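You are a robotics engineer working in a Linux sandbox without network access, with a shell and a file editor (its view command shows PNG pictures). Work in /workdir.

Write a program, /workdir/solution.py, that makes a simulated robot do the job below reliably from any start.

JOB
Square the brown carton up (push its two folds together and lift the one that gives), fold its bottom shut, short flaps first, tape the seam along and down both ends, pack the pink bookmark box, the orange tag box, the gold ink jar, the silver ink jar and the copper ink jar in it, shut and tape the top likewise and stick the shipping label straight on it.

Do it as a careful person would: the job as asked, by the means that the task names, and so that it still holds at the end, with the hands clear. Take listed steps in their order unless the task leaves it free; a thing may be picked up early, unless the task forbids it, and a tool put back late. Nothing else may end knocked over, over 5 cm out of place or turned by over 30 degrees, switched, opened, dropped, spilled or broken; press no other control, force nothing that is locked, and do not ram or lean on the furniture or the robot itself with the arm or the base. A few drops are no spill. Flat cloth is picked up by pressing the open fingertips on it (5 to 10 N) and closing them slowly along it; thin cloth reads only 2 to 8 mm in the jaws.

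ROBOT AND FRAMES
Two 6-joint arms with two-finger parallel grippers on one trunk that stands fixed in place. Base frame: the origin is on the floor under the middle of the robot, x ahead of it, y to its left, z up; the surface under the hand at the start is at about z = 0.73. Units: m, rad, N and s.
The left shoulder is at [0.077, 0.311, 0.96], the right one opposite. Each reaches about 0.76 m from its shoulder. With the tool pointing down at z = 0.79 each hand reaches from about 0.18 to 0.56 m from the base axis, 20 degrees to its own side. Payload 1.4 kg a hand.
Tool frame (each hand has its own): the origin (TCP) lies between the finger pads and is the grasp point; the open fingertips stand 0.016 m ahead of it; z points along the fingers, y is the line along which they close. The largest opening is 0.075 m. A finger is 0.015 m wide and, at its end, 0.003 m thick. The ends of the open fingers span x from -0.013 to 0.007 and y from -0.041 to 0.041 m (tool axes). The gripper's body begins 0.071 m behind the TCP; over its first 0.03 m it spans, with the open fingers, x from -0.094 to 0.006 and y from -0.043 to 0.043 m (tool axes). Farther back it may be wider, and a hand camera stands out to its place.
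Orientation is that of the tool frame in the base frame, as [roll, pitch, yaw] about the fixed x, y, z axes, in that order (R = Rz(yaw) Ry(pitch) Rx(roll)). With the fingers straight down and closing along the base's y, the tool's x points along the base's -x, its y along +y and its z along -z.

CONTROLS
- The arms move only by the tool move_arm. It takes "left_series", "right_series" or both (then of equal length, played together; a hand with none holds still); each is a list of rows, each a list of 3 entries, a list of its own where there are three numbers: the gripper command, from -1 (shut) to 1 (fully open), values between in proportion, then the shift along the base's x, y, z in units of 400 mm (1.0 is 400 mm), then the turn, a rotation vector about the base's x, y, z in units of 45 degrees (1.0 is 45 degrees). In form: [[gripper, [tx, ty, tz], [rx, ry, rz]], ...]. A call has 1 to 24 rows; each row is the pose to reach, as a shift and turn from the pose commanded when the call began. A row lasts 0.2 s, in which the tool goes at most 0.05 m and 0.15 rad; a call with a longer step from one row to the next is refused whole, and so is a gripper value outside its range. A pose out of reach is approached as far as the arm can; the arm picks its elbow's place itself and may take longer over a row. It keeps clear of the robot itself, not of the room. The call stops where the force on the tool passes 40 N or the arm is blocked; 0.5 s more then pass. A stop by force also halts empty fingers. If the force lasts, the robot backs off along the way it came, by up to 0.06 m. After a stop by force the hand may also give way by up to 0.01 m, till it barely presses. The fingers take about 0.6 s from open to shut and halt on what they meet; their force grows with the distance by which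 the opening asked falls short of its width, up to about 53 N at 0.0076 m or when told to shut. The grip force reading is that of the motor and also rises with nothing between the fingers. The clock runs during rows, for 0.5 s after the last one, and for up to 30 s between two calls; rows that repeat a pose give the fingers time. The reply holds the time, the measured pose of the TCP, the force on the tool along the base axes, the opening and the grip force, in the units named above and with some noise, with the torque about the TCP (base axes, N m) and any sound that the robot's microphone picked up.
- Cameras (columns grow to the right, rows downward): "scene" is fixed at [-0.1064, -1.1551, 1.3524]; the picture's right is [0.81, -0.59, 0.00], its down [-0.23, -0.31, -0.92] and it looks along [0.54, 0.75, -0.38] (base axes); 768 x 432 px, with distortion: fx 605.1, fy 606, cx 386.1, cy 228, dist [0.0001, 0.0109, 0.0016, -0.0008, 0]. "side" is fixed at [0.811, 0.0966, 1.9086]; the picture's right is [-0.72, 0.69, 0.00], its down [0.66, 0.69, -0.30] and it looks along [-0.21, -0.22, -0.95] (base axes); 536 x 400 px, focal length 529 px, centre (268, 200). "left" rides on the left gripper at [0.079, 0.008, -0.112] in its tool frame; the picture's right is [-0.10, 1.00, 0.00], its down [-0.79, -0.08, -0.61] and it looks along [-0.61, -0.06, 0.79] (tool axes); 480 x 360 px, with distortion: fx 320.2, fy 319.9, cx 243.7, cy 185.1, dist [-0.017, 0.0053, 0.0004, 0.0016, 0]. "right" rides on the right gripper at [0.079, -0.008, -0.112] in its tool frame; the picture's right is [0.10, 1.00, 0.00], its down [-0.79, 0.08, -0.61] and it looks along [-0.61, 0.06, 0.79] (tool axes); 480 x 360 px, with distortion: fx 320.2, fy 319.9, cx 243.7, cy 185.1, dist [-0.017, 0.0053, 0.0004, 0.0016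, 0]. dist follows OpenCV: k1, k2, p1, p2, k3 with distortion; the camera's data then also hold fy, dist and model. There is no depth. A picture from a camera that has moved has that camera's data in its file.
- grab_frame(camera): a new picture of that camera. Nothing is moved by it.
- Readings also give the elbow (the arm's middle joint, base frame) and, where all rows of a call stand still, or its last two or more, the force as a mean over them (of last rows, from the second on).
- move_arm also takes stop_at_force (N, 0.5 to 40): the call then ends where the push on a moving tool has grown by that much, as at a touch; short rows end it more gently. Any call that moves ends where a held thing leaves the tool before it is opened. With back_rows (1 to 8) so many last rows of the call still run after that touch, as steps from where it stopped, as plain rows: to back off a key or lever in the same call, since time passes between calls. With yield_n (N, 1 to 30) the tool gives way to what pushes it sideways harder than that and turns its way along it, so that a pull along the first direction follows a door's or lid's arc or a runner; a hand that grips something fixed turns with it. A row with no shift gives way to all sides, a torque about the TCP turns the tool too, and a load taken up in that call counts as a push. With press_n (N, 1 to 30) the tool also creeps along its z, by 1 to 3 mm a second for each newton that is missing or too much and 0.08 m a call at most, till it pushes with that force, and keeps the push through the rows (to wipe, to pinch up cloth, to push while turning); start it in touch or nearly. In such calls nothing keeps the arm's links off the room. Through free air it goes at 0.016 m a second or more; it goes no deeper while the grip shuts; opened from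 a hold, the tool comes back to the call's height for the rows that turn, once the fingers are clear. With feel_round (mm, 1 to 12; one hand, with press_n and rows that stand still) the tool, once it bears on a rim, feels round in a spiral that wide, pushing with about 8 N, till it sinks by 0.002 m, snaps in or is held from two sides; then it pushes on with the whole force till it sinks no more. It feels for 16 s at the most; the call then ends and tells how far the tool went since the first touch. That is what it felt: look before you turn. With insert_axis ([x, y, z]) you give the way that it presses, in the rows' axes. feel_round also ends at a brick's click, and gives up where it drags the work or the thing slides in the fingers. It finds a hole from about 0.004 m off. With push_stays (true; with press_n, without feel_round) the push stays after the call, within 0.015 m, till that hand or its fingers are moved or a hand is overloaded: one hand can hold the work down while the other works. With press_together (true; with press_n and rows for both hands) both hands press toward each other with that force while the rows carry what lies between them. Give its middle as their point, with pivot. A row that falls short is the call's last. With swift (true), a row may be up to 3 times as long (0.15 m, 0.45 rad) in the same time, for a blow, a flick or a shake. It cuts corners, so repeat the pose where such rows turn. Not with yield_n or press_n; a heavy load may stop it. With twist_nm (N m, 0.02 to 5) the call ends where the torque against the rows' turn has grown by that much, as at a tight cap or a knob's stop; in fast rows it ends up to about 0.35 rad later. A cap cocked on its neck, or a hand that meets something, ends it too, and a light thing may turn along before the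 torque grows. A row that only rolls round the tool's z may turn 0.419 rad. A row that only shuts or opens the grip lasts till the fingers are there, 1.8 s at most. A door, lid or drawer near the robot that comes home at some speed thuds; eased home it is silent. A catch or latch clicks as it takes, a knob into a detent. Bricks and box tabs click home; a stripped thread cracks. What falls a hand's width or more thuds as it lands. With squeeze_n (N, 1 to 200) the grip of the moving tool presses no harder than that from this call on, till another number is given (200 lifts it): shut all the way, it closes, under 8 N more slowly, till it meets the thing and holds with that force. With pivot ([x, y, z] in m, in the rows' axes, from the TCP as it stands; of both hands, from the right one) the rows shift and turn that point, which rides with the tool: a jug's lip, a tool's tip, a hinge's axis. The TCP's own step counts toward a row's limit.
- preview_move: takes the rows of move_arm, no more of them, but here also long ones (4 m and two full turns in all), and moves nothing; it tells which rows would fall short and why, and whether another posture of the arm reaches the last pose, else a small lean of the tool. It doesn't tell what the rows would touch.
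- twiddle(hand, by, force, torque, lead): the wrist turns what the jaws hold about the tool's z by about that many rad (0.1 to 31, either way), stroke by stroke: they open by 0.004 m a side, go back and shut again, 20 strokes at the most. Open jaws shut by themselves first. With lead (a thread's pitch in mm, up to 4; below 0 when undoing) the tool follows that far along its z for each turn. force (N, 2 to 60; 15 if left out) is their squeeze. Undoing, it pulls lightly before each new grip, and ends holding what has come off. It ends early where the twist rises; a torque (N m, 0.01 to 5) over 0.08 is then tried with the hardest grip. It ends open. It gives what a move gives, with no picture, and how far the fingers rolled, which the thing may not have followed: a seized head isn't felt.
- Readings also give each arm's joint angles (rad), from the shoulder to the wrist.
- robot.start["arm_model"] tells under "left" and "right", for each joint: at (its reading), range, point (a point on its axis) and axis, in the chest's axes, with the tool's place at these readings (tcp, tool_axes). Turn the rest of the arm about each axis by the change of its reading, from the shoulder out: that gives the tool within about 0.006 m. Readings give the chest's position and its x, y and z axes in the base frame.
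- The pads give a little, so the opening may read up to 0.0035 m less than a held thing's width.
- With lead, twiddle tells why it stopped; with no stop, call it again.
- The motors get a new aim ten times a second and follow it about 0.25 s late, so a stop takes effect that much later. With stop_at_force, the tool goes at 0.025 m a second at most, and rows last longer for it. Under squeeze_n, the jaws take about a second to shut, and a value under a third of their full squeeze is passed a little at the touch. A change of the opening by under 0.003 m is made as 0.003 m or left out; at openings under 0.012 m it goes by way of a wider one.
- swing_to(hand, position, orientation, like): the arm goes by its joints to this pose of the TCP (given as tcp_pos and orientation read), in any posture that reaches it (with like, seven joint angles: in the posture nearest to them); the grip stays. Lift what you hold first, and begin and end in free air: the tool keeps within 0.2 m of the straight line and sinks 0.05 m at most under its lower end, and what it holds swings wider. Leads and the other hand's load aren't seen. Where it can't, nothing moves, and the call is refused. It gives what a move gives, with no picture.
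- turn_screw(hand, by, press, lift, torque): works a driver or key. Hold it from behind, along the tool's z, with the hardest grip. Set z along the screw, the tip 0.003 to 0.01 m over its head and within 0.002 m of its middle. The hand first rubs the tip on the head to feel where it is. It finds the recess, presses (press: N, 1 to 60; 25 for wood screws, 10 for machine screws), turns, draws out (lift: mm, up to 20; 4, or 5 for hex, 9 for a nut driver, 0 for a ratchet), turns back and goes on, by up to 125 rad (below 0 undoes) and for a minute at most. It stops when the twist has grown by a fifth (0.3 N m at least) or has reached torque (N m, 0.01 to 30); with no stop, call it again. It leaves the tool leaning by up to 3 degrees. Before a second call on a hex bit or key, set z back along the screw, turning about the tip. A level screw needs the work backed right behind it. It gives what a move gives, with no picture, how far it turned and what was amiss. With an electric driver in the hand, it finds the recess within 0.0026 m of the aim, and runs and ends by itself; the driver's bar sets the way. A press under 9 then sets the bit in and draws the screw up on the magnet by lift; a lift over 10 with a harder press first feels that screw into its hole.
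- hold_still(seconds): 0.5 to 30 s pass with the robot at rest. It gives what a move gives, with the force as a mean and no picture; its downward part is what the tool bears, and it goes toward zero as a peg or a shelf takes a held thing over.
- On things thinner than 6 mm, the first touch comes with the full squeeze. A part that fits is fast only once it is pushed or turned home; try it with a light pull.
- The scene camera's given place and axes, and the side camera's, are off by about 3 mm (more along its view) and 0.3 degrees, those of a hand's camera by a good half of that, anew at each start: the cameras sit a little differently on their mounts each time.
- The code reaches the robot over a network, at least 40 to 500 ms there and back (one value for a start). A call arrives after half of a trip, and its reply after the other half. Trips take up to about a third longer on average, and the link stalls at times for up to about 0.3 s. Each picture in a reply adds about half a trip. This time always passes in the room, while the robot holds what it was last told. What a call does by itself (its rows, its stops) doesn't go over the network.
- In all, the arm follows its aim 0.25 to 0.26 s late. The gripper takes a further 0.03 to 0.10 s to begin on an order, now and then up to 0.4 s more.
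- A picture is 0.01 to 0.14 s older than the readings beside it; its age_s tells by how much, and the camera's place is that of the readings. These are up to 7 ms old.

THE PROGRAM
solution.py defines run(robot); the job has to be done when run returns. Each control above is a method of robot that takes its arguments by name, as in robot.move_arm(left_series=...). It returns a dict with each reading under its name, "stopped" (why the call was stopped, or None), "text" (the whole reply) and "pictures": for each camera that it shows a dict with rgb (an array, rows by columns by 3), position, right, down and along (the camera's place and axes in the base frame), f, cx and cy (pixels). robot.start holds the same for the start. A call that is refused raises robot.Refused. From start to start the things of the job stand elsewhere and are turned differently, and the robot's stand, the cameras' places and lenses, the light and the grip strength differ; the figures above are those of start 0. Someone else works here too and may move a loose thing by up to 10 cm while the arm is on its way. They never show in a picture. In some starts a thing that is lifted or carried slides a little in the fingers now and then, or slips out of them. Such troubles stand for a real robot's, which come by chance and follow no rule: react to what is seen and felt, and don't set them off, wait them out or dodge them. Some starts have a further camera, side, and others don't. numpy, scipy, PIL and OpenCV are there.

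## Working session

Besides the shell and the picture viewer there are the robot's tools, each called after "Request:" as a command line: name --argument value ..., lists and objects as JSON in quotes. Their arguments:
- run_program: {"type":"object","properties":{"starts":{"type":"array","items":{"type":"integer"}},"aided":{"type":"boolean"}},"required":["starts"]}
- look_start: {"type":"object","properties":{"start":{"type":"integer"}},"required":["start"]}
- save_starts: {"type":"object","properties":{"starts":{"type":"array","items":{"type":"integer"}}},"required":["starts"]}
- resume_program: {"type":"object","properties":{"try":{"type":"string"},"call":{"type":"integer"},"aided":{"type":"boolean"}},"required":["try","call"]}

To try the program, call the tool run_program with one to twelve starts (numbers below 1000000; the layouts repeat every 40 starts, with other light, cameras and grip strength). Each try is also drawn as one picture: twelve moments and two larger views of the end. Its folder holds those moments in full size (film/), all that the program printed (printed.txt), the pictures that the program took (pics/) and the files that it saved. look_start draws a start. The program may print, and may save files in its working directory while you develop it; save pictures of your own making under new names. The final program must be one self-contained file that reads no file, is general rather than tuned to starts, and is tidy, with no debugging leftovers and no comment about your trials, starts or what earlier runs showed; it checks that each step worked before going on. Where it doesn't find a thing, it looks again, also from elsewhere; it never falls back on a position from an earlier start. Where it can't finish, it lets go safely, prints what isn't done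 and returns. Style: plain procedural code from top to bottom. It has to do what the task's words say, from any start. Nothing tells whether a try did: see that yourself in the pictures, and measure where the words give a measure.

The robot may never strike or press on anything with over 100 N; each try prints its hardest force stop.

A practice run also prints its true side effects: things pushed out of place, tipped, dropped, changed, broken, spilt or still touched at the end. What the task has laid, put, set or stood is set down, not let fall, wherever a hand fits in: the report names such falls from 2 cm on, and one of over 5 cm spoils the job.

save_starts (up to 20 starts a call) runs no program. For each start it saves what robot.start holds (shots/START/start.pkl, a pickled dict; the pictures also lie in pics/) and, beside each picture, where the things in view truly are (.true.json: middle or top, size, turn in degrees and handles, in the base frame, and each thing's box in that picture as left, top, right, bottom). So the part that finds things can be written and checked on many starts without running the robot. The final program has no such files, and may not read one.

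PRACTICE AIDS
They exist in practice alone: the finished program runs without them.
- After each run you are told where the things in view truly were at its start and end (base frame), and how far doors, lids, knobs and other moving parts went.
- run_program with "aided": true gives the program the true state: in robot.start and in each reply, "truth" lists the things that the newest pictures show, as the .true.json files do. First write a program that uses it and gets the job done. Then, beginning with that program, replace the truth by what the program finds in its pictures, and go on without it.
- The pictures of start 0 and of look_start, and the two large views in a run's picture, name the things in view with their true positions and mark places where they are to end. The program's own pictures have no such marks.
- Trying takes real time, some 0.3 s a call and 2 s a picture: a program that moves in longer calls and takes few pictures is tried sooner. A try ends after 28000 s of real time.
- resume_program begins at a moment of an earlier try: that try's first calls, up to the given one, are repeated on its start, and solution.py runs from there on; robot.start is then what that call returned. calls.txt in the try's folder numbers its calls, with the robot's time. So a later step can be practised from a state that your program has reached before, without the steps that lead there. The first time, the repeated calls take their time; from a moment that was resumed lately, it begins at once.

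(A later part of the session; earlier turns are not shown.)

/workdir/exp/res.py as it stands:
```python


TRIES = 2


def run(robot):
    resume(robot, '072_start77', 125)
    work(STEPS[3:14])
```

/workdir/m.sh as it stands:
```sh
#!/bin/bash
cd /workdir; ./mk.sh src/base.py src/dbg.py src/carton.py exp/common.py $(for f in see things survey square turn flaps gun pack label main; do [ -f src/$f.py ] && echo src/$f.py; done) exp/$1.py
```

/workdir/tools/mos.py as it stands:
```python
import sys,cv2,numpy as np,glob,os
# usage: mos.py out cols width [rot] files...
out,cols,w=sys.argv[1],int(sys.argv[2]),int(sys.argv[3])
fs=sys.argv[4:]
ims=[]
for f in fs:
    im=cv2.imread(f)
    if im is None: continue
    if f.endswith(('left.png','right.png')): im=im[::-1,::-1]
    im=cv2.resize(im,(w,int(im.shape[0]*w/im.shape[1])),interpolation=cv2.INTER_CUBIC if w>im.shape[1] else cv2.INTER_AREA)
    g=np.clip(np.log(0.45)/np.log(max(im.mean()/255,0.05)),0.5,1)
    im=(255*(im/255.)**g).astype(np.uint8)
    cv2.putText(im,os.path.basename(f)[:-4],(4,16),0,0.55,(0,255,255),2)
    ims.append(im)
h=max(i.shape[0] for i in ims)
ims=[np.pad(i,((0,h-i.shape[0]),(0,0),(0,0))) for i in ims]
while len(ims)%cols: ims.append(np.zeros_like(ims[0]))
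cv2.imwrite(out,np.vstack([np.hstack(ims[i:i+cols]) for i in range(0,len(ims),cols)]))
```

```bash
cd /workdir && cat src/carton.py src/flaps.py src/main.py src/dbg.py exp/common.py
```

```text
# ---------------------------------------------------------------- the carton's model

LONG, WIDE, TALL, CARD, FLAP = 0.22, 0.15, 0.101, 0.0035, 0.0763


def carton(middle, axes, opened, flaps):
    """Axes: along the long walls, across them, bottom to top. Flaps: four at the bottom, four at the top, in degrees inward."""
    return {'middle': np.asarray(middle, float), 'axes': axes, 'opened': float(opened), 'flaps': np.asarray(flaps, float)}


def folds(c):
    """The middles of the four folds; wall k runs from fold k to the next, and walls 0 and 2 are the long ones."""
    u, v, _ = c['axes'].T
    half = WIDE / 2 * (np.sin(np.radians(c['opened'])) * v - np.cos(np.radians(c['opened'])) * u)
    return c['middle'] + np.array([-LONG / 2 * u - half, LONG / 2 * u - half, LONG / 2 * u + half, -LONG / 2 * u + half])


def hinge(c, k):
    """Middle of the hinge of flap k, with the directions along it, out of the wall and out of the carton's end."""
    a, b = folds(c)[[k % 4, (k + 1) % 4]]
    along, end = unit(b - a), c['axes'][:, 2] * (1 if k > 3 else -1)
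    out = cross(along, c['axes'][:, 2])
    return (a + b) / 2 + out * CARD / 2 + end * (0.047 if k % 2 else 0.051), along, out, end


def flap_frame(c, k, angle=None):
    """The hinge of flap k, the direction from it to the flap's edge and the flap's outer normal."""
    at, _, out, end = hinge(c, k)
    a = np.radians(c['flaps'][k] if angle is None else angle)
    return at, np.cos(a) * end - np.sin(a) * out, np.cos(a) * out + np.sin(a) * end


def plates(c):
    """The four walls and the eight flaps as boxes."""
    walls, flaps = [], []
    for k in range(8):
        at, along, out, end = hinge(c, k)
        _, reach, normal = flap_frame(c, k)
        half = (WIDE if k % 2 else LONG) / 2
        flaps.append(box(at + reach * FLAP / 2, np.stack([along, reach, normal], 1), [half - 0.003, FLAP / 2, CARD / 2]))
        if k < 4:
            walls.append(box(at - end * ((at - c['middle']) @ end), np.stack([along, end, out], 1), [half, TALL / 2, CARD / 2]))
    return walls + flaps


def moved(c, turn=np.eye(3), about=None, by=0):
    about = c['middle'] if about is None else about
    return dict(c, middle=about + turn @ (c['middle'] - about) + by, axes=turn @ c['axes'])


def corners(boxes):
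    signs = np.array([[x, y, z] for x in (-1, 1) for y in (-1, 1) for z in (-1, 1)])
    return np.vstack([middle + (signs * half) @ axes.T for middle, axes, half in boxes])


def on_table(c):
    return moved(c, by=(TABLE - corners(plates(c))[:, 2].min()) * EZ)


def bench():
    """The carton's working place, on the table and clear of the tray, and the turn of its long walls that suits both arms there."""
    place = vec(np.clip(S['edge'] + 0.16, 0.43, 0.46), min(-0.2, corners(S['things']['tray'])[:, 1].min() - 0.155), 0)
    return place, bearing(place - shoulder('right')) - 56


def note_carton(c):
    S['carton'], S['things']['carton'] = c, plates(c)


# ---------------------------------------------------------------- folding the flaps

def bent(c, flaps, angle):
    angles = c['flaps'].copy()
    angles[list(flaps)] = angle
    return dict(c, flaps=angles)


def squared(c, k):
    """The carton once it is square, the wall of flap k having kept its middle."""
    s = dict(c, opened=90.0)
    return moved(s, by=hinge(c, k)[0] - hinge(s, k)[0])


def tuck_way(hand, c, k, steps, sweep):
    """The easiest way to take flap k between the fingers and fold it through steps of flap angle, hand angle and opening.
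    Gives the poses, the first two of which lead to the flap, and the point of the outer finger that bears on it."""
    s, other = squared(c, k), S['want'][OTHER[hand]]
    at, reach, normal = flap_frame(s, k, 0)
    axis, along = cross(normal, reach), hinge(s, k)[1]
    spots = [0.054 * reach + along * side for side in np.linspace(-1, 1, 9) * (0.052 if k % 2 else 0.08)]
    p0, R0 = [np.concatenate(part) for part in zip(*[pinches(spot, normal, 0)['poses'] for spot in spots])]
    keep = R0[..., 2] @ reach < -0.3
    p0, R0 = p0[keep], R0[keep]
    corner = np.where(R0[..., 0] @ reach < 0, 0.007, -0.004)[:, None] * EX + 0.016 * EZ
    lead = (R0 @ corner[..., None])[..., 0]
    now = rot(EZ, bearing(hinge(c, k)[1]) - bearing(along)) @ rot(axis, c['flaps'][k])
    way = [(at + (p0 - lead + back * (0.04 * reach - 0.015 * R0[..., 2])) @ now.T, now @ R0) for back in (1, 0)]
    costs = [pose_costs(hand, p, R, obstacles('carton') + plates(c), other, 0.04) for p, R in way]
    for flap, angle, opening in steps:
        p = at + (p0 + CARD / 2 * normal) @ rot(axis, flap).T - (lead + opening / 2 * normal) @ rot(axis, angle).T
        way.append((p, rot(axis, angle) @ R0))
        rest = [b for i, b in enumerate(plates(s)) if i != 4 + k]
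        costs.append(pose_costs(hand, *way[-1], obstacles('carton'), other, opening, soft=rest))
    costs.append(pose_costs(hand, *way[-1], obstacles('carton') + sweep, None, opening))
    i = (np.max(costs, 0) + 0.1 * np.sum(costs, 0)).argmin()
    log('tuck', k, 'cost %.1f' % np.array(costs)[:, i].max(), np.array(costs)[:, i].round(0))
    return [(p[i], R[i]) for p, R in way], corner[i], np.sign(R0[i][:, 1] @ normal) * EY


def tuck(hand, k, last, sweep=()):
    """Bends a flap in between the fingers, then opens them and pushes it on to its last angle with the outer one."""
    c, most = S['carton'], 55 if k % 2 else 50
    held = [(a, a, CARD) for a in np.linspace(c['flaps'][k], most, 5)]
    pushed = [(most + 5, most, 0.013), (most + 12, most - 5, 0.02), (most + 20, most - 14, 0.028), (most + 29, most - 25, 0.035)]
    pushed += [((85 + last) / 2, 20, 0.035), (last, 15, 0.035)] if k % 2 else [(last, 12, 0.035)]
    (near, start, *way), corner, outer = tuck_way(hand, c, k, held + pushed, list(sweep))
    open_to(hand, 0.04)
    travel(hand, near)
    settle(hand, tries=1)
    go(hand, start, step=0.02)
    must(grip(hand, 0, rows=4, squeeze_n=40) > 0.001, 'the fingers missed the flap')
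    go(hand, way[0] + (-2 * EZ,), *way[1:5], turn=0.08)
    for (angle, _, opening), pose in zip(pushed, way[5:]):
        open_to(hand, opening)
        S['point'][hand] = corner + opening / 2 * outer
        go(hand, pose + (-(4 if k % 2 else 6) / np.sin(np.radians(angle)) * EZ,), step=0.01, turn=0.08, rest=0)
        settle(hand, tol=0.004, tries=2)
    note_carton(bent(squared(c, k), [k], last))
    return way[-2]


def leave_flap(hand, k, above):
    S['trim'][hand] *= 0
    out = hinge(S['carton'], k)[2]
    go(hand, shifted(above, 0.004 * EZ) + (0 * EZ,), shifted(above, 0.03 * EZ + 0.005 * out), step=0.008)
    S['point'][hand] = TIP
    withdraw(hand, (hinge(S['carton'], k)[0][2] + 0.1 - tip(hand)[2]) * EZ + 0.01 * out)
    note_carton(bent(S['carton'], [k], 0.55 * S['carton']['flaps'][k] - 5))


def crease(k):
    """Pushes a short flap into the carton and pinches it against its wall, so that it stays down."""
    c = S['carton']
    at, along, out, end = hinge(c, k)
    p, R = [np.concatenate(part) for part in zip(*[pinches(at + along * side, out, 0)['poses'] for side in np.arange(-0.045, 0.046, 0.015)])]
    p, R = p[R[..., 2] @ end < -0.7] - 0.016 * R[R[..., 2] @ end < -0.7][..., 2], R[R[..., 2] @ end < -0.7]
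    steps = [(0.07, 0.008, 0.075), (0.025, 0.008, 0.075), (0, 0.016, 0.075), (-0.032, 0.02, 0.075), (-0.032, 0.012, 0.045), (-0.032, 0.004, 0.02), (-0.032, 0.003, 0.006)]
    boxes = obstacles('carton') + [b for i, b in enumerate(plates(c)) if i not in (4 + k, k % 4)]
    costs = [pose_costs('right', p + height * end - inward * out, R, boxes, None, opening) for height, inward, opening in steps]
    i = (np.max(costs, 0) + 0.1 * np.sum(costs, 0)).argmin()
    log('crease', k, 'cost %.1f' % np.array(costs)[:, i].max(), np.array(costs)[:, i].round(0))
    way = [(p[i] + height * end - inward * out, R[i]) for height, inward, _ in steps]
    open_to('right', 0.075)
    travel('right', way[0])
    settle('right', tries=1)
    S['point']['right'] = vec(0.001, -0.038 * np.sign(R[i][:, 1] @ out), 0.016)
    go('right', way[1], way[2] + (-3 * EZ,), way[3] + (-4 * EZ,), step=0.01)
    for j in (4, 5, 6):
        open_to('right', steps[j][2])
        go('right', way[j] + (-2 * EZ,), step=0.005, rest=2)
    for j in (5, 4, 3):
        open_to('right', steps[j][2])
        go('right', way[j], step=0.005)
    go('right', way[2] + (0 * EZ,), way[1], step=0.006)
    go('right', way[0])
    S['point']['right'] = TIP
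    note_carton(bent(c, [k], 88))


def seam(c, end):
    """The middle of the shut end's outer face and the direction along it, away from the left arm."""
    u = c['axes'][:, 0]
    return (hinge(c, 4 * end)[0] + hinge(c, 4 * end + 2)[0]) / 2 + CARD / 2 * EZ, u * np.sign(u @ (c['middle'] - shoulder('left')))


def press_pose(end, height):
    """The left hand over the near end of the seam, a finger on either side of it."""
    middle, along = seam(S['carton'], end)
    return tip_at(middle - 0.09 * along + height * EZ, frame(along - EZ, -EZ), FACE)


def press_flaps(end):
    """The left hand's open fingers, one on each long flap, press both shut and stay there."""
    open_to('left', 0.075)
    travel('left', press_pose(end, 0.075))
    settle('left', tries=2)
    S['point']['left'] = FACE
    for height, opening, force in ((0.045, 0.075, 1), (0.035, 0.07, 7), (0.022, 0.055, 10), (0.01, 0.04, 11), (0, 0.03, 11)):
        open_to('left', opening)
        go('left', press_pose(end, height) + (-force * EZ,), step=0.01)
    log('pressed', (1000 * (tip('left') - goal('left')[0] - goal('left')[1] @ FACE)).round(0))
    note_carton(bent(S['carton'], range(4 * end, 4 * end + 4), 90))


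def bear(hand, spots, force, others, sweep=()):
    """Presses down on the easiest of some spots of the carton, clear of the other arm at these joint angles."""
    p, R = [np.concatenate(part) for part in zip(*[touching(spot, tool_axes(), -EZ) for spot in spots])]
    boxes = obstacles('carton') + list(sweep)
    cost = np.max([pose_costs(hand, p, R, boxes, q, 0, plates(S['carton'])) for q in others], 0) + 3 * (1 + R[:, 2, 2]) ** 2
    cost += pose_costs(hand, p + 0.04 * EZ, R, boxes)
    hold = p[cost.argmin()], R[cost.argmin()]
    log('bear', hand, 'cost %.1f' % cost.min())
    S['point'][hand], S['grip'][hand] = TIP, -1
    travel(hand, shifted(hold, 0.035 * EZ))
    settle(hand, tries=1)
    go(hand, shifted(hold, 0.004 * EZ), step=0.01, rest=0)
    go(hand, hold + (-force * EZ,))


def lift_off(hand, by=0.03 * EZ):
    go(hand, shifted(goal(hand), by) + (0 * EZ,), step=0.01)
    S['point'][hand] = TIP


def sweep_of(k):
    return [plates(bent(S['carton'], [k], a))[4 + k] for a in (0, 20, 35, 50, 65, 80)]


def fold_flaps(end):
    """The near short flap is creased so that it stays down; the right hand holds the far one, then the first long one, while the left folds on."""
    c = S['carton']
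    along = seam(c, end)[1]
    across = cross(EZ, along)
    near, far = sorted((4 * end + 1, 4 * end + 3), key=lambda k: hinge(c, k)[0] @ along)
    second, first = sorted((4 * end, 4 * end + 2), key=lambda k: hinge(c, k)[0] @ across)
    if c['flaps'][first] < 25:
        if c['flaps'][near] < 45:
            leave_flap('right', near, tuck('right', near, 120))
            see_carton([near])
        if S['carton']['flaps'][near] < 72:
            crease(near)
            see_carton([near], 'right')
        must(S['carton']['flaps'][near] >= 65, 'the first short flap does not stay down')
        mark('creased')
        above = tuck('right', far, 98, sweep_of(first))
        see_carton()
        above_first = tuck('left', first, 86)
        leave_flap('right', far, above)
        note_carton(bent(S['carton'], [near, far], 90))
        see_carton()
        middle = seam(S['carton'], end)[0]
        bear('right', [middle + s * along + 0.028 * across for s in (0.03, 0.055, 0.08)], 9, [S['want']['left'], joints('left', *press_pose(end, 0.075))], sweep_of(second))
        leave_flap('left', first, above_first)
        note_carton(bent(S['carton'], [first], 90))
        see_carton()
        mark('first')
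    if c['flaps'][second] < 25:
        leave_flap('left', second, tuck('left', second, 86))
        see_carton([second])
    press_flaps(end)
    if S['push']['right'].any():
        lift_off('right')
    see_carton()


# ---------------------------------------------------------------- the job

def let_go():
    """Puts back what the hands hold, frees them from the carton and parks them."""
    for hand in HANDS[::-1]:
        S['point'][hand] = TIP
        name, at = S['taken'].get(hand, (None, None))
        if name is None or width(hand) < 0.01:
            let_off(hand)
            name = None
            grip(hand, min(width(hand) + 0.015, 0.075) if width(hand) > 0.001 else 0, squeeze_n=200)
        rise = 0.03
        if 'carton' in S and np.linalg.norm((tip(hand) - S['carton']['middle'])[:2]) < 0.2:
            rise = max(corners(plates(S['carton']))[:, 2].max() + 0.03 - tip(hand)[2], 0.03)
        try:
            withdraw(hand, rise * EZ)
        except Trouble:
            push(**{hand: 0 * EZ})
        if name:
            travel(hand, shifted(at, 0.04 * EZ))
            go(hand, at, step=0.008)
            grip(hand, min(width(hand) + 0.02, 0.075))
            let_off(hand)
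            go(hand, shifted(at, 0.05 * EZ))
            note(name, S['at'][name])
    for hand in HANDS:
        park(hand)


def put_gun_back():
    if 'gun' not in S['things']:
        seek('gun', [picture(name) for name in S['fixed']])
    shift_gun(S['home'])
    for hand in HANDS:
        park(hand)


STEPS = ([('finding the things', survey, ()), ('squaring the carton up', square_up, ()), ('standing it on its top', stand, (0,)),
          ('shutting and taping the bottom', seal, (0,)), ('turning the carton over', stand, (1,))]
         + [('packing the ' + TITLES[name], pack, (name,)) for name in SIZES]
         + [('shutting and taping the top', seal, (1,)), ('sticking the label on', stick_label, ()), ('putting the tape gun back', put_gun_back, ())])


def attempt(what, step, arguments):
    """Tries a step up to four times, letting go after each failure. Tells whether it was done."""
    for _ in range(TRIES):
        try:
            log('STEP', what, S.get('n'), S['last'].get('t'))
            step(*arguments)
            mark(what)
            return True
        except (Trouble, S['robot'].Refused) as trouble:
            print('While %s: %s.' % (what, trouble))
            log('TROUBLE', S.get('n'), trouble)
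        try:
            let_go()
        except (Trouble, S['robot'].Refused) as trouble:
            print('While letting go: %s.' % trouble)
    return False


def work(steps):
    for i, step in enumerate(steps):
        if not attempt(*step):
            print('Not done: %s.' % '; '.join(what for what, _, _ in steps[i:]))
            return
    print('The carton is packed, taped and labelled.')
import pickle
REC = open('rec.pkl', 'wb')
LOG = open('log.txt', 'w')
np.set_printoptions(precision=4, suppress=True, linewidth=200, legacy='1.25')


def log(*a):
    print(*a, file=LOG, flush=True)


def slim(r):
    return {k: v for k, v in r.items() if k != 'pictures'}


def dump(*a):
    pickle.dump(a, REC)
    REC.flush()


def mine():
    return {k: v for k, v in S.items() if k not in ('robot', 'last', 'axes', 'n', 'cache', 'seen', 'fresh')}


def trace(r, plan):
    S['n'] = S.get('n', 0) + 1
    S['fresh'] = {}
    dump('move', S['n'], slim(r), mine(), list(plan))
    for h in plan:
        g, G = goal(h)
        log('  #%d %s' % (S['n'], h[0]), (tip(h) * 1000).round(0), 'e', ((tip(h) - g - G @ S['point'][h]) * 1000).round(0), 'F', np.round(r[h + '_wrist_force']), 'w%.1f/%.0f' % (1000 * r[h + '_gripper_width'], r[h + '_finger_force']), (r['stopped'] or '')[:70])
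    for line in r['text'].split('\n'):
        if not line.startswith(('t:', 'stop', 'left_', 'right_', 'chest', 'left joints', 'right joints')) and line:
            log('     !', line)


def truth():
    t = S['last'].get('truth') or []
    t = t['things'] if isinstance(t, dict) else t
    return {x['name']: x for x in t}


def wait(t):
    S['n'] = S.get('n', 0) + 1
    S['last'] = S['robot'].hold_still(seconds=t)


def mark(name):
    wait(0.5)
    dump('move', S['n'], slim(S['last']), mine(), [])
    log('MARK', name, S['n'])


def resume(robot, run, n):
    begin(robot)
    f = open('/workdir/runs/%s/rec.pkl' % run, 'rb')
    while True:
        try:
            r = pickle.load(f)
        except EOFError:
            break
        if r[0] == 'move' and r[1] <= n:
            S.update(r[3])
    S['n'] = n
    log('resumed', run, n, robot.start.get('t'))



def grab(name):
    S['n'] = S.get('n', 0) + 1
    r = S['robot'].grab_frame(camera=name)
    S['last'] = {**S['last'], **slim(r)}
    S.setdefault('seen', {}).update(truth()); S.setdefault('fresh', {}).update(truth())
    dump('snap', S['n'], name, r['pictures'][name], slim(S['last']), r.get('truth'), {h: np.copy(S['fault'][h]) for h in HANDS}, mine())
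    return r['pictures'][name]


SIDES = ('front', 'left', 'back', 'right')
NAMES = {'pink': 'pink bookmark box', 'orange': 'orange tag box', 'gold': 'gold ink jar', 'silver': 'silver ink jar', 'copper': 'copper ink jar'}

def yawed(deg):
    return rot(EZ, deg)

def truth_carton(t):
    """the carton in its own labelling, from the truth"""
    c = S.get('own') or carton([0, 0, 0], np.eye(3), 2, np.zeros(8))
    c = carton([0, 0, 0], np.eye(3), c['opened'], c['flaps'].copy())
    for n, s, o in (('back', -1, 180), ('left', 1, 0), ('right', 1, 0)):
        if 'brown carton %s wall' % n in t: c['opened'] = o + s * t['brown carton %s wall' % n]['now']
    names = ['brown carton %s wall' % s for s in SIDES] + ['brown carton %s %s flap' % (s, e) for e in ('bottom', 'top') for s in SIDES]
    names[0] = 'brown carton'
    for k in range(8):
        if names[4 + k] in t: c['flaps'][k] = t[names[4 + k]]['now']
    P, Q = [], []
    for i, (n, b) in enumerate(zip(names, plates(c))):
        if n in t:
            P.append(b[0]); Q.append(t[n]['centre'])
            if i > 3: P.append(hinge(c, i - 4)[0]); Q.append(t[n]['pivot'])
    if len(P) < 4: return None
    P, Q = np.array(P), np.array(Q)
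    R = Rotation.align_vectors(Q - Q.mean(0), P - P.mean(0))[0].as_matrix()
    c.update(axes=R, middle=Q.mean(0) - R @ P.mean(0))
    S['own'] = c
    return c

def true_x(name, t=None):
    t = S.get('seen', {}) if t is None else t
    if name == 'flat':
        c = truth_carton(t)
        return None if c is None else vec(*c['middle'][:2], bearing(c['axes'][:, 0]))
    full = {'gun': 'red tape gun', 'label': 'shipping label', **NAMES}.get(name)
    if full in t:
        x = t[full]; p = vec(*x['centre'])
        if name == 'gun': p = p + yawed(x['yaw']) @ vec(.039, .005, 0)
        return vec(p[0], p[1], x['yaw'] + (90 if name == 'label' else 0))

def error(name, x):
    t = true_x(name)
    return '' if t is None else 'ERR %.0f %.0f %.0f' % (*(1000 * (x - t)[:2]), 0 if name in JARS else wrap(x[2] - t[2], 360 if name in ('gun', 'flat') else 180))

def judge(c, found, i, views):
    t = truth_carton(S.get('fresh', {}))
    text = ''
    if t is not None:
        flip = np.diag(c['axes'].T @ t['axes']).round()
        text = 'ERR %s rot %s open %.0f flaps %s' % ((1000 * (c['middle'] - t['middle'])).round(0), np.degrees(rotvec(c['axes'] @ t['axes'].T)).round(0), c['opened'] - t['opened'], t['flaps'].round(0))
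    log('  see #%d' % S.get('n', 0), i, [v['name'][:2] for v in views], 'found %.2f' % found, (1000 * c['middle']).round(0), 'yaw %.0f open %.0f' % (bearing(c['axes'][:, 0]), c['opened']), c['flaps'].round(0), text)
    return c
```

```bash
cd /workdir && cat src/turn.py src/square.py src/gun.py
```

```text
# ---------------------------------------------------------------- turning the carton over

def lay_down():
    """Clasps the standing carton between the two hands' fingertips and lifts it, so that it swings onto its far wall."""
    c, (place, yaw) = S['carton'], bench()
    place, yaw, along = place - 0.03 * EY, yaw - 18, seam(c, 0)[1]
    spot = c['axes'].T @ (0.042 * cross(along, EZ) - 0.022 * EZ)
    turn = wrap(yaw - bearing(along), 180)
    start, end = c['middle'] + c['axes'] @ spot, place + rot(EZ, turn) @ rot(along, -90) @ c['axes'] @ spot
    states = []
    for tipped, share, lift in ((0, 0, 0), (25, 0, 0), (50, 0, 0.006), (105, 0.5, 0.03), (105, 1, 0.03), (90, 1, 0)):
        s = on_table(moved(c, rot(EZ, turn * share) @ rot(along, -tipped)))
        states.append((moved(s, by=(start + (end - start) * share - s['middle'] - s['axes'] @ spot) * vec(1, 1, 0) + lift * EZ), rot(EZ, turn * share) @ along))
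    ways, sides = {}, {'left': 1, 'right': -1}
    for hand, side in sides.items():
        S['grip'][hand] = -1
        stages = [touches(s['middle'] + s['axes'] @ spot - side * (LONG / 2 + CARD) * line, side * line, boxes=obstacles('carton'), soft=plates(s), force=6 * line)
                  for s, line in states]
        for i in (0, -1):
            stages[i]['off'] = -0.03 * side * states[i][1]
        ways[hand], cost = plan(hand, stages)
        log('clasp', hand, 'cost %.1f' % cost)
        must(ways[hand], 'the %s hand cannot clasp the carton' % hand)

    def at(i, gap=0.0, force=0):
        return {h: [shifted(ways[h][i], -gap * side * states[i][1]) + (force * side * states[i][1],)] for h, side in sides.items()}

    for hand, way in at(0, 0.025).items():
        travel(hand, way[0][:2])
    settle(*HANDS, tries=1)
    must(see_carton() < 0.012, 'the carton was moved')
    S['maybe'] = [states[i][0] for i in (0, 3, 5)]
    move(**at(0, 0.002), step=0.01, rest=0)
    for i in range(len(states)):
        move(**at(i, 0, 6), step=0.01, turn=0.08, rest=8 if i == 2 else 1)
    move(**at(-1))
    move(**at(-1, 0.03), step=0.015)
    note_carton(states[-1][0])
    park('left')


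def swinging(c, axis, angle, place, yaw):
    """States of a carton that is lifted, tipped about a level axis, turned by yaw and set down at a place."""
    def state(share, lift):
        s = on_table(moved(c, rot(EZ, yaw * share ** 1.5) @ rot(axis, angle * min(1, 1.15 * share))))
        return moved(s, by=(place - c['middle']) * vec(1, 1, 0) * share + lift * EZ)

    count = int(max(abs(angle), abs(yaw)) / 20) + 2
    return [c] + [state(i / count, 0.018) for i in range(count + 1)] + [state(1, 0)]


def flap_holds(hand, states, flaps):
    """The easiest way to take the carton through its states by one of these flaps: cost and tool poses, the first and last off the flap."""
    best, c, boxes = (np.inf, None), states[0], obstacles('carton')
    for k in flaps:
        at, reach, normal = flap_frame(c, k)
        spots = [at + reach * (FLAP - 0.018) + hinge(c, k)[1] * side for side in (-0.025, 0, 0.025)]
        p, R = [np.concatenate(part) for part in zip(*[pinches(spot, normal, 0)['poses'] for spot in spots])]
        off = p + 0.05 * reach - 0.02 * R[..., 2]
        cost = sum(pose_costs(hand, at, R, boxes + plates(c), None, 0.035) for at in (p, off)) + 100 * (R[..., 2] @ reach > -0.3)
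        p, off, R, cost = p[cost < 20], off[cost < 20], R[cost < 20], cost[cost < 20]
        way = [(s['middle'] + (at - c['middle']) @ c['axes'] @ s['axes'].T, s['axes'] @ c['axes'].T @ R)
               for s, at in [(c, off)] + [(s, p) for s in states] + [(states[-1], off)]]
        if len(cost):
            cost = cost + np.max([pose_costs(hand, p, R, boxes) for p, R in way], 0)
            i = cost.argmin()
            best = min(best, (cost[i], [(p[i], R[i]) for p, R in way]), key=lambda b: b[0])
    return best


def take_round(choices, flaps):
    """Takes the carton by a flap through the easiest of several lists of states."""
    (cost, way), states = min(((flap_holds('right', states, flaps), states) for states in choices), key=lambda b: b[0][0])
    log('round', 'cost %.1f' % cost, [i for i, s in enumerate(choices) if s is states])
    must(cost < 60, 'no flap of the carton is within reach')
    open_to('right', 0.035)
    travel('right', way[0])
    settle('right', tries=1)
    go('right', way[1], step=0.02)
    must(grip('right', 0, rows=4, squeeze_n=15) > 0.001, 'the fingers missed the flap')
    S['maybe'] = states[::3]
    must(go('right', *way[2:-2], step=0.02, turn=0.1) and width('right') > 0.001, 'the carton slipped from the fingers')
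    go('right', shifted(way[-2], -0.003 * EZ), step=0.006)
    grip('right', 0.035, squeeze_n=200)
    go('right', way[-1], step=0.02)
    note_carton(states[-1])


def stand(end):
    """Brings the carton to stand at its working place with this end up."""
    (place, yaw), flaps = bench(), range(4 * end, 4 * end + 4)
    for _ in range(6):
        see_carton(free='right')
        c = S['carton']
        out, turn = hinge(c, 4 * end)[3], wrap(yaw - bearing(c['axes'][:, 0]), 180)
        if out[2] < -0.5:
            lay_down()
        elif out[2] < 0.5:
            take_round([swinging(c, cross(out, EZ), 90, place, spin) for spin in range(-150, -90, 10)], flaps)
        elif abs(turn) > 7 or np.linalg.norm((c['middle'] - place)[:2]) > 0.018:
            take_round([swinging(c, EX, 0, place, turn)], flaps)
        else:
            return
    raise Trouble('the carton does not come to stand where it should')


# ---------------------------------------------------------------- squaring the carton up

FACE = vec(0.007, 0, 0.016)


def stop_pose(foot, u, lean, tilt, height):
    """The left fingers as a stop at the carton's left fold."""
    return touching(foot + height * EZ, rot(cross(u, EZ), -lean) @ rot(u, -tilt) @ frame(-EZ, cross(EZ, u)), -EZ)


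def lifter_pose(foot, u, opened, lean, tilt):
    """The flat of the right fingers leaning over the fold that gives."""
    a = np.radians(opened)
    fold = foot - LONG * u + WIDE * (np.sin(a) * EZ - np.cos(a) * u) - min(opened / 15, 1) * (0.002 * EZ + 0.003 * u)
    return tip_at(fold + 0.001 * EZ, rot(cross(u, EZ), -lean) @ frame(-EZ, u) @ rot(EX, tilt), FACE)


def diagonal_push(u, opened, force, down):
    a = np.radians(opened)
    slope = min(np.tan(0.6 * a), WIDE * np.sin(a) / (LONG + WIDE * np.cos(a))) if opened < 90 else 0.7
    return -force * u - down * EZ, force * (u - slope * EZ)


def reopened(c, opened):
    """The lying carton opened to another angle, the wall on the table staying where it is."""
    s = dict(c, opened=float(opened))
    return moved(s, by=folds(c)[0] - folds(s)[0])


def square_up():
    """The left fingers stop one fold; the right ones push the other toward it, lift it and lead it well past square, so that it stays."""
    if not see_flat([picture(name) for name in S['fixed']]):
        see_carton(free='right')
    c, boxes = S['carton'], obstacles('carton')[1:]
    if c['opened'] > 76:
        return
    u, u2 = c['axes'][:, 0], heading(120)
    foot, foot2 = folds(c)[1] * vec(1, 1, 0) + TABLE * EZ + 0.001 * u, bench()[0] + vec(0, -0.04, TABLE) + LONG / 2 * u2
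    first = c['opened'] if c['opened'] > 8 else 0
    S['point']['right'] = FACE
    (stop, _), cost = easiest('left', [((lean - 20) / 40 + abs(tilt - 5) / 40, [(*stop_pose(foot, u, lean, tilt, h), lean, tilt) for h in (0, 0.04)])
                                       for lean in (20, 30, 40, 50) for tilt in (5, 15, 25, 35)], boxes, 0)
    lifter, cost2 = easiest('right', [(abs(tilt) / 40, [(*lifter_pose(foot, u, a, 14, tilt), tilt) for a in (0, 75)]) for tilt in range(-40, 41, 10)], boxes, 0)
    late, cost3 = easiest('right', [(abs(t) / 80, [(*lifter_pose(foot2, u2, a, l, t), t) for a, l in ((75, 5), (100, 14), (135, 25))]) for t in range(-50, 51, 10)], boxes, 0)
    lean, tilt, spin = stop[2], stop[3], lifter[0][2]
    log('square', lean, tilt, spin, late[0][2], 'cost %.1f %.1f %.1f' % (cost, cost2, cost3))

    def at(gap, height, rise):
        return dict(left=[stop_pose(foot + gap * u, u, lean, tilt, height)], right=[shifted(lifter_pose(foot, u, first, 14, spin), rise * EZ - gap * u)])

    def bent(t, opened, force, off=0):
        way = heading(bearing(u) + t * wrap(bearing(u2) - bearing(u)))
        left, right = diagonal_push(way, opened, force, 0)
        late_lean = np.interp(opened, [80, 100, 135], [14 - 9 * t, 14, 25])
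        return dict(left=[stop_pose(foot + (foot2 - foot) * t, way, max(lean, np.interp(opened, [75, 90], [0, 62])), tilt + (5 - tilt) * t, np.interp(opened, [75, 90], [0.004, 0.02])) + (left,)],
                    right=[shifted(lifter_pose(foot + (foot2 - foot) * t, way, opened, late_lean, spin + (late[0][2] - spin) * t), off * EZ) + (right,)])

    for hand, way in at(0.02, 0.04, 0.04).items():
        S['grip'][hand] = -1
        travel(hand, way[0])
    must(first or see_flat([picture('scene')]) and np.abs(folds(S['carton']) - folds(c)).max() < 0.007, 'the flat carton was moved')
    move(**at(0.014, 0.008, 0.009), step=0.015)
    settle(*HANDS, tries=2)
    move(**at(0.014, -0.004, 0), step=0.003)
    push(left=-3 * EZ)
    move(**at(0, -0.002, 0), step=0.003)
    push(left=-8 * u - 3 * EZ, right=6 * u)
    if not first:
        go('right', *at(0, 0, 0.023)['right'], step=0.005)
        push(left=-26 * u - 8 * EZ, right=26 * u)
    S['maybe'] = [reopened(c, a) for a in (15, 30, 45, 60)]
    for opened, force in ((15, 26), (20, 22), (25, 18), (30, 15), (40, 10), (50, 7), (60, 5), (75, 4)):
        left, right = diagonal_push(u, opened, force, 2 + force / 5)
        if opened > first:
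            must(move(left=[stop_pose(foot, u, lean, tilt, -0.002) + (left,)], right=[lifter_pose(foot, u, opened, 14, spin) + (right,)], step=0.01, rest=0), 'the carton does not give')
    note_carton(reopened(c, 75))
    must(see_carton() < 0.04, 'the fold did not lift')
    for t, opened in ((0.1, 75), (0.4, 75), (0.7, 75), (1, 75), (1, 90), (1, 105), (1, 120), (1, 135)):
        move(**bent(t, opened, 4), step=0.01, rest=0)
    stay(*HANDS, rows=10)
    for opened, off in ((120, 0), (105, 0.002), (95, 0.008), (90, 0.018)):
        move(**bent(1, opened, 0, off), step=0.01, rest=0)
    move(left=[shifted(goal('left'), 0.04 * u2 + 0.03 * EZ)], right=[shifted(goal('right'), 0.01 * EZ - 0.04 * u2)])
    S['point']['right'] = TIP
    note_carton(moved(reopened(c, 86), rot(EZ, bearing(u2) - bearing(u)), foot, foot2 - foot))
    S['maybe'] = [reopened(S['carton'], a) for a in (30, 45, 60)]
    see_carton(free='right')
    must(S['carton']['opened'] > 76, 'the carton does not stay square')


# ---------------------------------------------------------------- the tape gun

ROLLER, ROLLER_RADIUS = vec(0.104, -0.051, 0), 0.012
GUN_BALLS = np.array([[0, 0, 0, 0.056], [0.104, -0.051, 0.013, 0.014], [0.104, -0.051, -0.013, 0.014], [0.08, -0.035, 0, 0.024]]
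                     + [[x, -0.025, 0, 0.018] for x in (-0.125, -0.15, -0.175)])


def lying_gun(x):
    """The gun's frame: the roll's middle, x along the handle to the nose, z along the roll's axis."""
    return placed(x, TABLE + 0.029)


def gun_hold(side, slant, spot=-0.08):
    """The tool's pose on the handle, in the gun's frame; its camera is toward the nose where side is 1."""
    R = rot(EY, -slant) @ frame(-EZ, side * EX)
    return tip_at(vec(spot, -0.025, -0.016), R)


def gun_at(roller, toward, lean):
    """The gun in use: its handle leans from upright by lean, toward the wall where the tape begins."""
    G = rot(cross(toward, EZ), lean) @ np.stack([-EZ, toward, cross(toward, EZ)], 1)
    return roller - G @ ROLLER, G


def beyond(outer, inner):
    """The frame in which inner is the pose that outer is in the base frame."""
    R = outer[1] @ inner[1].T
    return outer[0] - R @ inner[0], R


def grasp_gun(hold):
    """Takes the gun by its handle and lifts it a little."""
    open_to('right', 0.05)
    travel('right', shifted(within(lying_gun(S['at']['gun']), hold), 0.055 * EZ))
    settle('right', tries=1)
    must(recheck('gun', 'right'), 'the tape gun was moved')
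    start = within(lying_gun(S['at']['gun']), hold)
    go('right', shifted(start, 0.015 * EZ), step=0.02)
    go('right', start, step=0.005)
    settle('right', tries=1)
    must(0.015 < grip('right', 0, rows=5, squeeze_n=200) < 0.028, 'the fingers missed the tape gun')
    S['hold'], S['taken']['right'] = beyond((np.zeros(3), np.eye(3)), hold), ('gun', start)
    S['held']['right'] = np.c_[S['hold'][0] + GUN_BALLS[:, :3] @ S['hold'][1].T, GUN_BALLS[:, 3]]
    S['load']['right'] = np.r_[S['hold'][0] + S['hold'][1] @ vec(-0.01, -0.015, 0), 4.5]
    S['things'].pop('gun')
    must(go('right', shifted(start, 0.04 * EZ), step=0.015), 'the tape gun slipped from the fingers')


def drop_gun(x):
    """Lays the gun down at a place and turn."""
    end = beyond(lying_gun(x), S['hold'])
    travel('right', shifted(end, 0.04 * EZ))
    go('right', shifted(end, 0.012 * EZ), step=0.02)
    S['load']['right'] = np.zeros(4)
    go('right', end, step=0.004)
    grip('right', 0.05)
    let_off('right')
    go('right', shifted(end, 0.055 * EZ))
    note('gun', x)


def shift_gun(x):
    """Brings the gun to a place and turn, unless it lies about there."""
    for _ in range(3):
        if np.linalg.norm((S['at']['gun'] - x)[:2]) < 0.02 and abs(wrap(S['at']['gun'][2] - x[2])) < 8:
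            return
        holds = [(abs(slant - 22) / 30, gun_hold(side, slant)) for side in (-1, 1) for slant in (0, 12, 22, 32)]
        way, cost = easiest('right', [(extra, [shifted(within(lying_gun(at), hold), rise * EZ) + (hold,) for at in (S['at']['gun'], x) for rise in (0.005, 0.055)])
                                      for extra, hold in holds], obstacles('gun')[1:], 0.05)
        log('shift gun', 'cost %.1f' % cost, way[0][2][1][:, 0].round(2))
        grasp_gun(way[0][2])
        drop_gun(x)
        recheck('gun', 'right')
    raise Trouble('the tape gun does not come to lie where it should')


def gun_rest():
    """Where the gun lies between its uses, so that it can be taken the right way round for taping."""
    return vec(max(0.45, S['edge'] + 0.08), min(-0.56, bench()[0][1] - 0.31), 45)


def roller_to(place, lean, force, **kw):
    along = seam(S['carton'], 0)[1]
    if not go('right', beyond(gun_at(place, along, lean), S['hold']) + (force,), **kw):
        raise Trouble('the tape gun was stopped')
    return tip('right') - place


def roll_face(start, ahead, into, stations, edge=None):
    """Rolls along a face of the carton through stations of distance, lean and force, following the face where it is felt.
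    From the distance edge on it creeps till the roller sinks round the corner, and gives the start on the next face."""
    level = 0
    for gone, lean, force in stations:
        sunk = roller_to(start + gone * ahead + level * into, lean, force * into, step=0.012) @ into
        log('     off %.0f level %.0f sunk %.0f' % (1000 * gone, 1000 * level, 1000 * sunk), 'miss', (1000 * (tip('right') - start - gone * ahead - level * into) @ shaft(S['carton'])[0]).round(0), 'F', (S['last']['right_wrist_force'] @ shaft(S['carton'])[0]).round(0))
        if edge is None or gone < edge:
            level += np.sign(sunk) * np.clip(abs(sunk) - 0.003, 0, 0.008)
        elif sunk > 0.007:
            return start + ahead * ((tip('right') - start) @ ahead) + (level + ROLLER_RADIUS) * into
    if edge is not None:
        raise Trouble('the tape gun did not come round the carton\'s edge')
    return start + gone * ahead + level * into


def creep(start, lean, force):
    return [(start + 0.0045 * i, lean, force) for i in range(13)]


def tape(end):
    """One stroke: up the far wall, along the seam and down the near wall, where the tape is torn off."""
    grasp_gun(gun_hold(1, 22))
    (middle, along), S['heard'] = seam(S['carton'], end), ''
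    S['point']['right'] = S['hold'][0] + S['hold'][1] @ ROLLER
    start = middle + (LONG / 2 + CARD + ROLLER_RADIUS) * along - 0.055 * EZ
    travel('right', beyond(gun_at(start + 0.045 * along + 0.06 * EZ, along, 0), S['hold']))
    roller_to(start + 0.03 * along, -10, 0 * EZ, step=0.02)
    settle('right', tries=1)
    roller_to(start + 0.008 * along, -10, 0 * EZ, step=0.008, rest=0)
    start = roll_face(start, EZ, -along, [(0, -10, 5), (0.018, -10, 5), (0.034, -10, 5)] + creep(0.041, -8, 2.5), 0.04)
    start = roll_face(start, -along, -EZ, [(0, -3, 5), (0.004, 0, 8), (0.03, 8, 8), (0.07, 10, 8), (0.113, 12, 8)])
    lift_off('left', 0.03 * EZ - 0.01 * along)
    stroke = [beyond(gun_at(middle - s * along + z * EZ, along, lean), S['hold']) for s, z, lean in ((0, 0.012, 12), (0.06, 0.012, 32), (0.12, 0.012, 50), (0.13, -0.06, 54))]
    bear('left', [middle + s * along + 0.058 * cross(EZ, along) for s in (-0.085, -0.06, -0.03)], 11, [joints('right', *pose) for pose in stroke])
    mark('steady')
    start = roll_face(start, -along, -EZ, [(0.03, 23, 8), (0.06, 35, 8), (0.085, 45, 7)] + creep(0.094, 47, 4), 0.096)
    start = roll_face(start, -EZ, along, [(0, 51, 6), (0.003, 54, 6), (0.015, 54, 6), (0.032, 54, 6), (0.048, 54, 6)])
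    roller_to(start - 0.004 * along, 54, 0 * EZ, rest=0)
    roller_to(start - 0.05 * along + 0.015 * EZ, 54, 0 * EZ, step=0.008)
    go('right', shifted(goal('right'), 0.09 * EZ))
    lift_off('left')
    S['point']['right'] = TIP
    log('heard', S['heard'].replace('None', ''))
    park('left')
    drop_gun(gun_rest())


def seal(end):
    """Folds the end that is up shut and tapes it."""
    flaps = range(4 * end, 4 * end + 4)
    if S['carton']['flaps'][flaps].max() < 25:
        shift_gun(gun_rest())
        stand(end)
    else:
        see_carton(flaps, 'right')
    fold_flaps(end)
    mark('shut')
    tape(end)
    see_carton(flaps[::2], 'right')
    must(S['carton']['flaps'][flaps[::2]].min() > 78, 'the tape does not hold the flaps')
    note_carton(level(bent(S['carton'], flaps, 90)))
```

```bash
cd /workdir && ls runs/073_start77 runs/073_start77/film runs/073_start77/pics | head -80; cat lg.sh r.sh last.sh; awk '/MARK creased|tuck 3 cost/{f=1} f' runs/073_start77/log.txt | cut -c1-170 | head -90
```

```text
runs/073_start77:
calls.txt
film
film.png
log.txt
pics
printed.txt
rec.pkl
solution.py

runs/073_start77/film:
00_0s.png
01_25s.png
02_55s.png
03_87s.png
04_137s.png
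05_174s.png
06_221s.png
07_278s.png
08_327s.png
09_401s.png
10_461s.png
11_534s.png

runs/073_start77/pics:
158_right.json
158_right.png
170_right.json
170_right.png
171_scene.json
171_scene.png
172_left.json
172_left.png
189_scene.json
189_scene.png
190_left.json
190_left.png
213_scene.json
213_scene.png
214_left.json
214_left.png
238_scene.json
238_scene.png
245_scene.json
245_scene.png
253_scene.json
253_scene.png
254_side.json
254_side.png
272_scene.json
272_scene.png
296_scene.json
296_scene.png
297_right.json
297_right.png
304_scene.json
304_scene.png
#!/bin/bash
# lg.sh run [from regex] [grep -E pattern] [n]
cd /workdir; d=$(ls -d runs/$1* | tail -1); sed -n "/${2:-.}/,\$p" $d/log.txt | grep -E "${3:-^[^ ]|^  [^# ]|!|stopped|blocked}" | grep -vE '^travel [a-z]+ 0|^aim|^sight|^MARK' | sed -E 's/\. /  /g; s/\.\]/]/g; s/ +/ /g; s/\[ /[/g' | cut -c1-${W:-190} | head -${4:-60}
#!/bin/bash
# r.sh run n first last : builds a program that resumes there with these steps
cd /workdir; cat > exp/res.py <<E


TRIES = ${5:-2}


def run(robot):
    resume(robot, '$1', $2)
    work(STEPS[$3:$4])
E
./m.sh res
#!/bin/bash
# last.sh [cols] [width] [grep pattern]
cd /workdir; d=$(ls -d runs/* | tail -1); echo $d
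python3 tools/mos.py v/a.png ${1:-4} ${2:-480} $(ls $d/pics/*png | grep -v /000_ | grep -E "${3:-.}")
tuck 3 cost 3.6 [0. 0. 0. 0. 0. 0. 1. 4. 1. 1. 0. 1. 2. 0.]
travel right 0.003 [0.016 0.025]
  #142 r [ 362. -131. 1011.] e [-0.  2. -2.] F [ 0. -1.  2.] w39.8/0 
  #143 r [ 363. -134. 1016.] e [ 0. -1.  2.] F [2. 2. 1.] w39.8/0 
  #144 r [ 368. -130.  960.] e [-0. -3. -2.] F [ 1. -1.  2.] w39.8/0 
  #145 r [ 370. -128.  960.] e [ 1. -2. -2.] F [-0. -0.  2.] w2.7/36 
  #146 r [ 404. -161.  938.] e [ 3. -5.  1.] F [-3.  2.  3.] w2.7/36 
  #147 r [ 394. -161.  933.] e [-2. -2. -0.] F [-4.  2.  4.] w12.9/2 
  #148 r [ 393. -159.  929.] e [-5.  2.  2.] F [3. 0. 5.] w20.6/2 
  #149 r [ 395. -161.  928.] e [-4.  0.  1.] F [-2.  1.  4.] w20.6/2 
  #150 r [ 397. -161.  924.] e [-4.  2.  4.] F [ 3. -2.  6.] w27.9/2 
  #151 r [ 399. -163.  918.] e [-1. -1. -2.] F [ 3. -0.  5.] w27.9/2 
  #152 r [ 400. -163.  914.] e [-2.  1.  3.] F [ 2. -2.  5.] w35.0/1 
  #153 r [ 401. -164.  893.] e [-0. -0. -2.] F [ 4. -0.  4.] w35.0/1 
  #154 r [ 398. -161.  878.] e [ 0. -1. -1.] F [ 4. -0.  4.] w34.8/1 
  #155 r [ 396. -160.  921.] e [-2.  0. -3.] F [ 0.  0. -3.] w34.8/0 
  #156 r [ 406. -162. 1006.] e [-1.  0. -2.] F [-0.  0. -2.] w34.8/0 
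  see #158 0 ['sc', 'le'] found 0.89 [ 456. -200.  857.] yaw -41 open 87 [ 3.  0. -2. 76.  2.  1.  2.  1.] ERR [-5.  2.  1.] rot [-0. -0.  0.] open -1 flaps [ 0.  0. -2. 
MARK creased 159
tuck 1 cost 1.5 [1. 0. 0. 0. 0. 0. 1. 1. 1. 1. 1. 1. 1. 0.]
travel right 0.002 [0.059 0.026]
  #160 r [ 519. -295. 1014.] e [-3. -3. -1.] F [-6.  0. -3.] w39.8/0 
  #161 r [ 521. -293. 1014.] e [-1. -1. -0.] F [-6.  1. -3.] w39.8/0 
  #162 r [ 527. -288.  953.] e [ 1. -0. -8.] F [ 6. -1.  2.] w39.8/0 
  #163 r [ 527. -288.  953.] e [ 1. -0. -7.] F [ 3. -0.  1.] w2.7/36 
  #164 r [ 489. -259.  930.] e [-4. -0. -6.] F [-0.  0.  4.] w2.7/36 
  #165 r [ 488. -265.  926.] e [-2. -2. -6.] F [ 1. -1.  5.] w13.1/1 
  #166 r [ 487. -265.  928.] e [-2. -2. -5.] F [ 2. -2.  1.] w13.1/2 
  #167 r [ 487. -264.  928.] e [-2. -1. -5.] F [ 2. -1. -0.] w12.9/1 
  #168 r [ 487. -264.  928.] e [-0. -3.  1.] F [ 2. -1.  1.] w20.2/2 
  #169 r [ 488. -266.  927.] e [ 3. -7.  7.] F [-1. -1.  3.] w28.7/1 
  #170 r [ 487. -262.  925.] e [ 2. -3.  5.] F [ 0. -3.  4.] w28.7/3 
  #171 r [ 486. -261.  923.] e [ 1. -2.  3.] F [ 2. -2.  5.] w28.7/3 
  #172 r [ 487. -261.  920.] e [ 4. -3.  8.] F [-4. -2.  5.] w35.2/2 
  #173 r [ 485. -259.  915.] e [ 2. -1.  3.] F [ 0. -1.  8.] w35.2/3 
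  #174 r [ 488. -259.  913.] e [ 5. -2.  8.] F [-4. -1.  7.] w35.0/2 
  #175 r [ 485. -257.  900.] e [ 2.  1. -5.] F [ 2. -1.  5.] w35.0/1 
  #176 r [ 479. -255.  898.] e [-4.  3. -7.] F [ 4. -1.  3.] w35.0/1 
  #177 r [ 475. -255.  892.] e [-9.  3. -7.] F [-2. -1.  2.] w35.0/1 
  #178 r [ 473. -255.  892.] e [-11.   3.  -7.] F [-3.  1.  1.] w34.8/0 
  #179 r [ 473. -255.  893.] e [-10.   2.  -6.] F [-3.  0.  0.] w34.8/0 
  see #181 0 ['sc', 'le'] found 0.84 [ 445. -199.  857.] yaw -42 open 90 [ 2. 98. -4. 76.  3.  1.  3.  1.] ERR [-6. -0.  1.] rot [-0. -0. -2.] open 2 flaps [ -2. 100.  -1
tuck 0 cost 0.0 [0. 0. 0. 0. 0. 0. 0. 0. 0. 0. 0. 0. 0.]
travel left -0.001 [0.004 0.02 ]
  #182 l [ 394.  -57. 1020.] e [-33.  26.   7.] F [-2.  3. -2.] w39.9/0 
  #183 l [ 426.  -81. 1009.] e [-0.  3. -4.] F [-2.  3. -2.] w39.9/0 
  #184 l [ 426.  -84. 1013.] e [-0. -1. -0.] F [-2.  3. -1.] w39.9/0 
  #185 l [435. -94. 967.] e [-2. -2. -1.] F [0. 0. 1.] w39.9/0 
  #186 l [440. -91. 968.] e [2. 1. 1.] F [-0.  0.  2.] w2.7/36 
  #187 l [ 411. -132.  980.] e [ 2. -8. 33.] F [-2.  7.  6.] w10.4/40 
  #188 l [ 413. -127.  966.] e [ 4. -6. 26.] F [-1.  4. 12.] w14.6/8 
  #189 l [ 414. -126.  972.] e [ 6. -5. 31.] F [0. 1. 2.] w14.5/7 stopped in row 3 (left hand): the arm was blocked; the commanded pose 
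  #190 l [ 410. -128.  954.] e [ 3. -5. 19.] F [-0.  2. 12.] w19.4/6 
  #191 l [ 413. -125.  961.] e [ 6. -2. 26.] F [-1.  2.  2.] w19.0/6 stopped in row 2 (left hand): the arm was blocked (hand on something o
  #192 l [ 405. -120.  924.] e [ 1.  5. -4.] F [-0.  0.  6.] w28.1/0 
  #193 l [ 404. -123.  921.] e [-0.  3. -8.] F [-3.  5.  9.] w28.1/0 
  #194 l [ 404. -123.  922.] e [ 0.  3. -7.] F [-0.  4.  4.] w28.1/0 
  #195 l [ 407. -119.  919.] e [ 5.  9. -1.] F [1. 0. 8.] w34.7/0 
  #196 l [ 406. -121.  919.] e [ 4.  7. -1.] F [3. 1. 6.] w34.5/0 
  #197 l [ 405. -124.  919.] e [ 3.  4. -1.] F [2. 0. 6.] w34.5/0 
  #198 l [ 406. -124.  911.] e [ 5.  5. -3.] F [-1. -0.  7.] w34.7/0 
  #199 l [ 391. -141.  909.] e [-11. -13.  -5.] F [0. 2. 4.] w35.0/0 
  #200 l [ 394. -137.  909.] e [-8. -9. -4.] F [-0.  0.  4.] w35.0/0 
  #201 r [ 490. -272.  934.] e [  3. -11.  -1.] F [ 0.  1. -2.] w34.8/1 
  #202 r [ 485. -261. 1004.] e [ 0. -9. -2.] F [-4. -0. -2.] w34.8/0 
  see #203 0 ['sc'] found 0.74 [ 446. -240.  857.] yaw -26 open 90 [86. 90. -4. 90.  3.  3. -1.  1.] ERR [-1.  9.  1.] rot [-0.  0. -2.] open 2 flaps [-1. 58. -1. 89. -1.
bear right cost 18.5
travel right 0.003 [0.08  0.024]
  #204 r [ 488. -251.  947.] e [  1. -11.   1.] F [-6.  0. -3.] w0.0/16 
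  #205 r [ 484. -241.  940.] e [-3. -1. -6.] F [ 6. -1.  1.] w0.0/16 
  #206 r [ 474. -237.  915.] e [-13.   3.  -0.] F [ 5. -1.  2.] w0.0/16 
  #207 r [ 472. -239.  898.] e [-15.   1. -13.] F [1. 1. 2.] w0.0/16 
  #208 l [ 401. -126.  936.] e [ -4.  -3. -14.] F [-0.  0. -3.] w35.0/0 
  #209 l [ 393. -133. 1015.] e [-5. -4. -7.] F [ 0. -0. -2.] w35.0/0 
  see #210 0 ['sc'] found 0.69 [ 440. -253.  857.] yaw -29 open 90 [90. 90. -4. 90.  3.  1. -0.  1.] ERR [-12.  -1.   1.] rot [-0.  0. -5.] open 2 flaps [-0. 92. -1. 62. 
MARK first 211
tuck 2 cost 469.8 [470.  36.  36.   1.   0.   0.   0.   0.   0.   0.   0.   0.   0.]
travel left -0.025 [0.086 0.004]
TROUBLE 211 the left arm finds no free way
  #212 r [ 476. -242.  895.] e [-11.  -2. -16.] F [0. 1. 2.] w0.0/16 
  #213 r [ 493. -247. 1033.] e [ 7. -7.  3.] F [-1.  1. -1.] w0.0/16 
  #214 l [ 393. -132. 1015.] e [-5. -3. -8.] F [-0.  1. -1.] w50.0/0 
  #215 l [ 393. -132. 1042.] e [ -5.  -3. -10.] F [-1. -1. -2.] w50.0/0 
travel left 0.065 [0.087 0.142]
  #216 l [380. 353. 980.] e [ -5.  -5. -10.] F [-1.  0.  1.] w50.0/0 
travel right 0.009 [0.111 0.11 ]
  #217 r [ 360. -446.  988.] e [ 1. -6. -2.] F [-1.  2.  1.] w0.0/15 
STEP shutting and taping the bottom 217 430.9
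  see #218 0 ['sc'] found 0.60 [ 438. -255.  857.] yaw -29 open 90 [ 69.  96.  -8. 120.   3.   1.   1.   1.] ERR [-14.  -2.   1.] rot [ 0. -0. -6.] open 2 flaps [-0. 58. 
  see #219 1 ['sc', 'si'] found 0.85 [ 447. -247.  857.] yaw -24 open 88 [ 2. 56.  0. 76.  2.  1.  1.  1.] ERR [-4.  6.  1.] rot [ 0. -0. -1.] open 1 flaps [-0. 58. -1. 6
```

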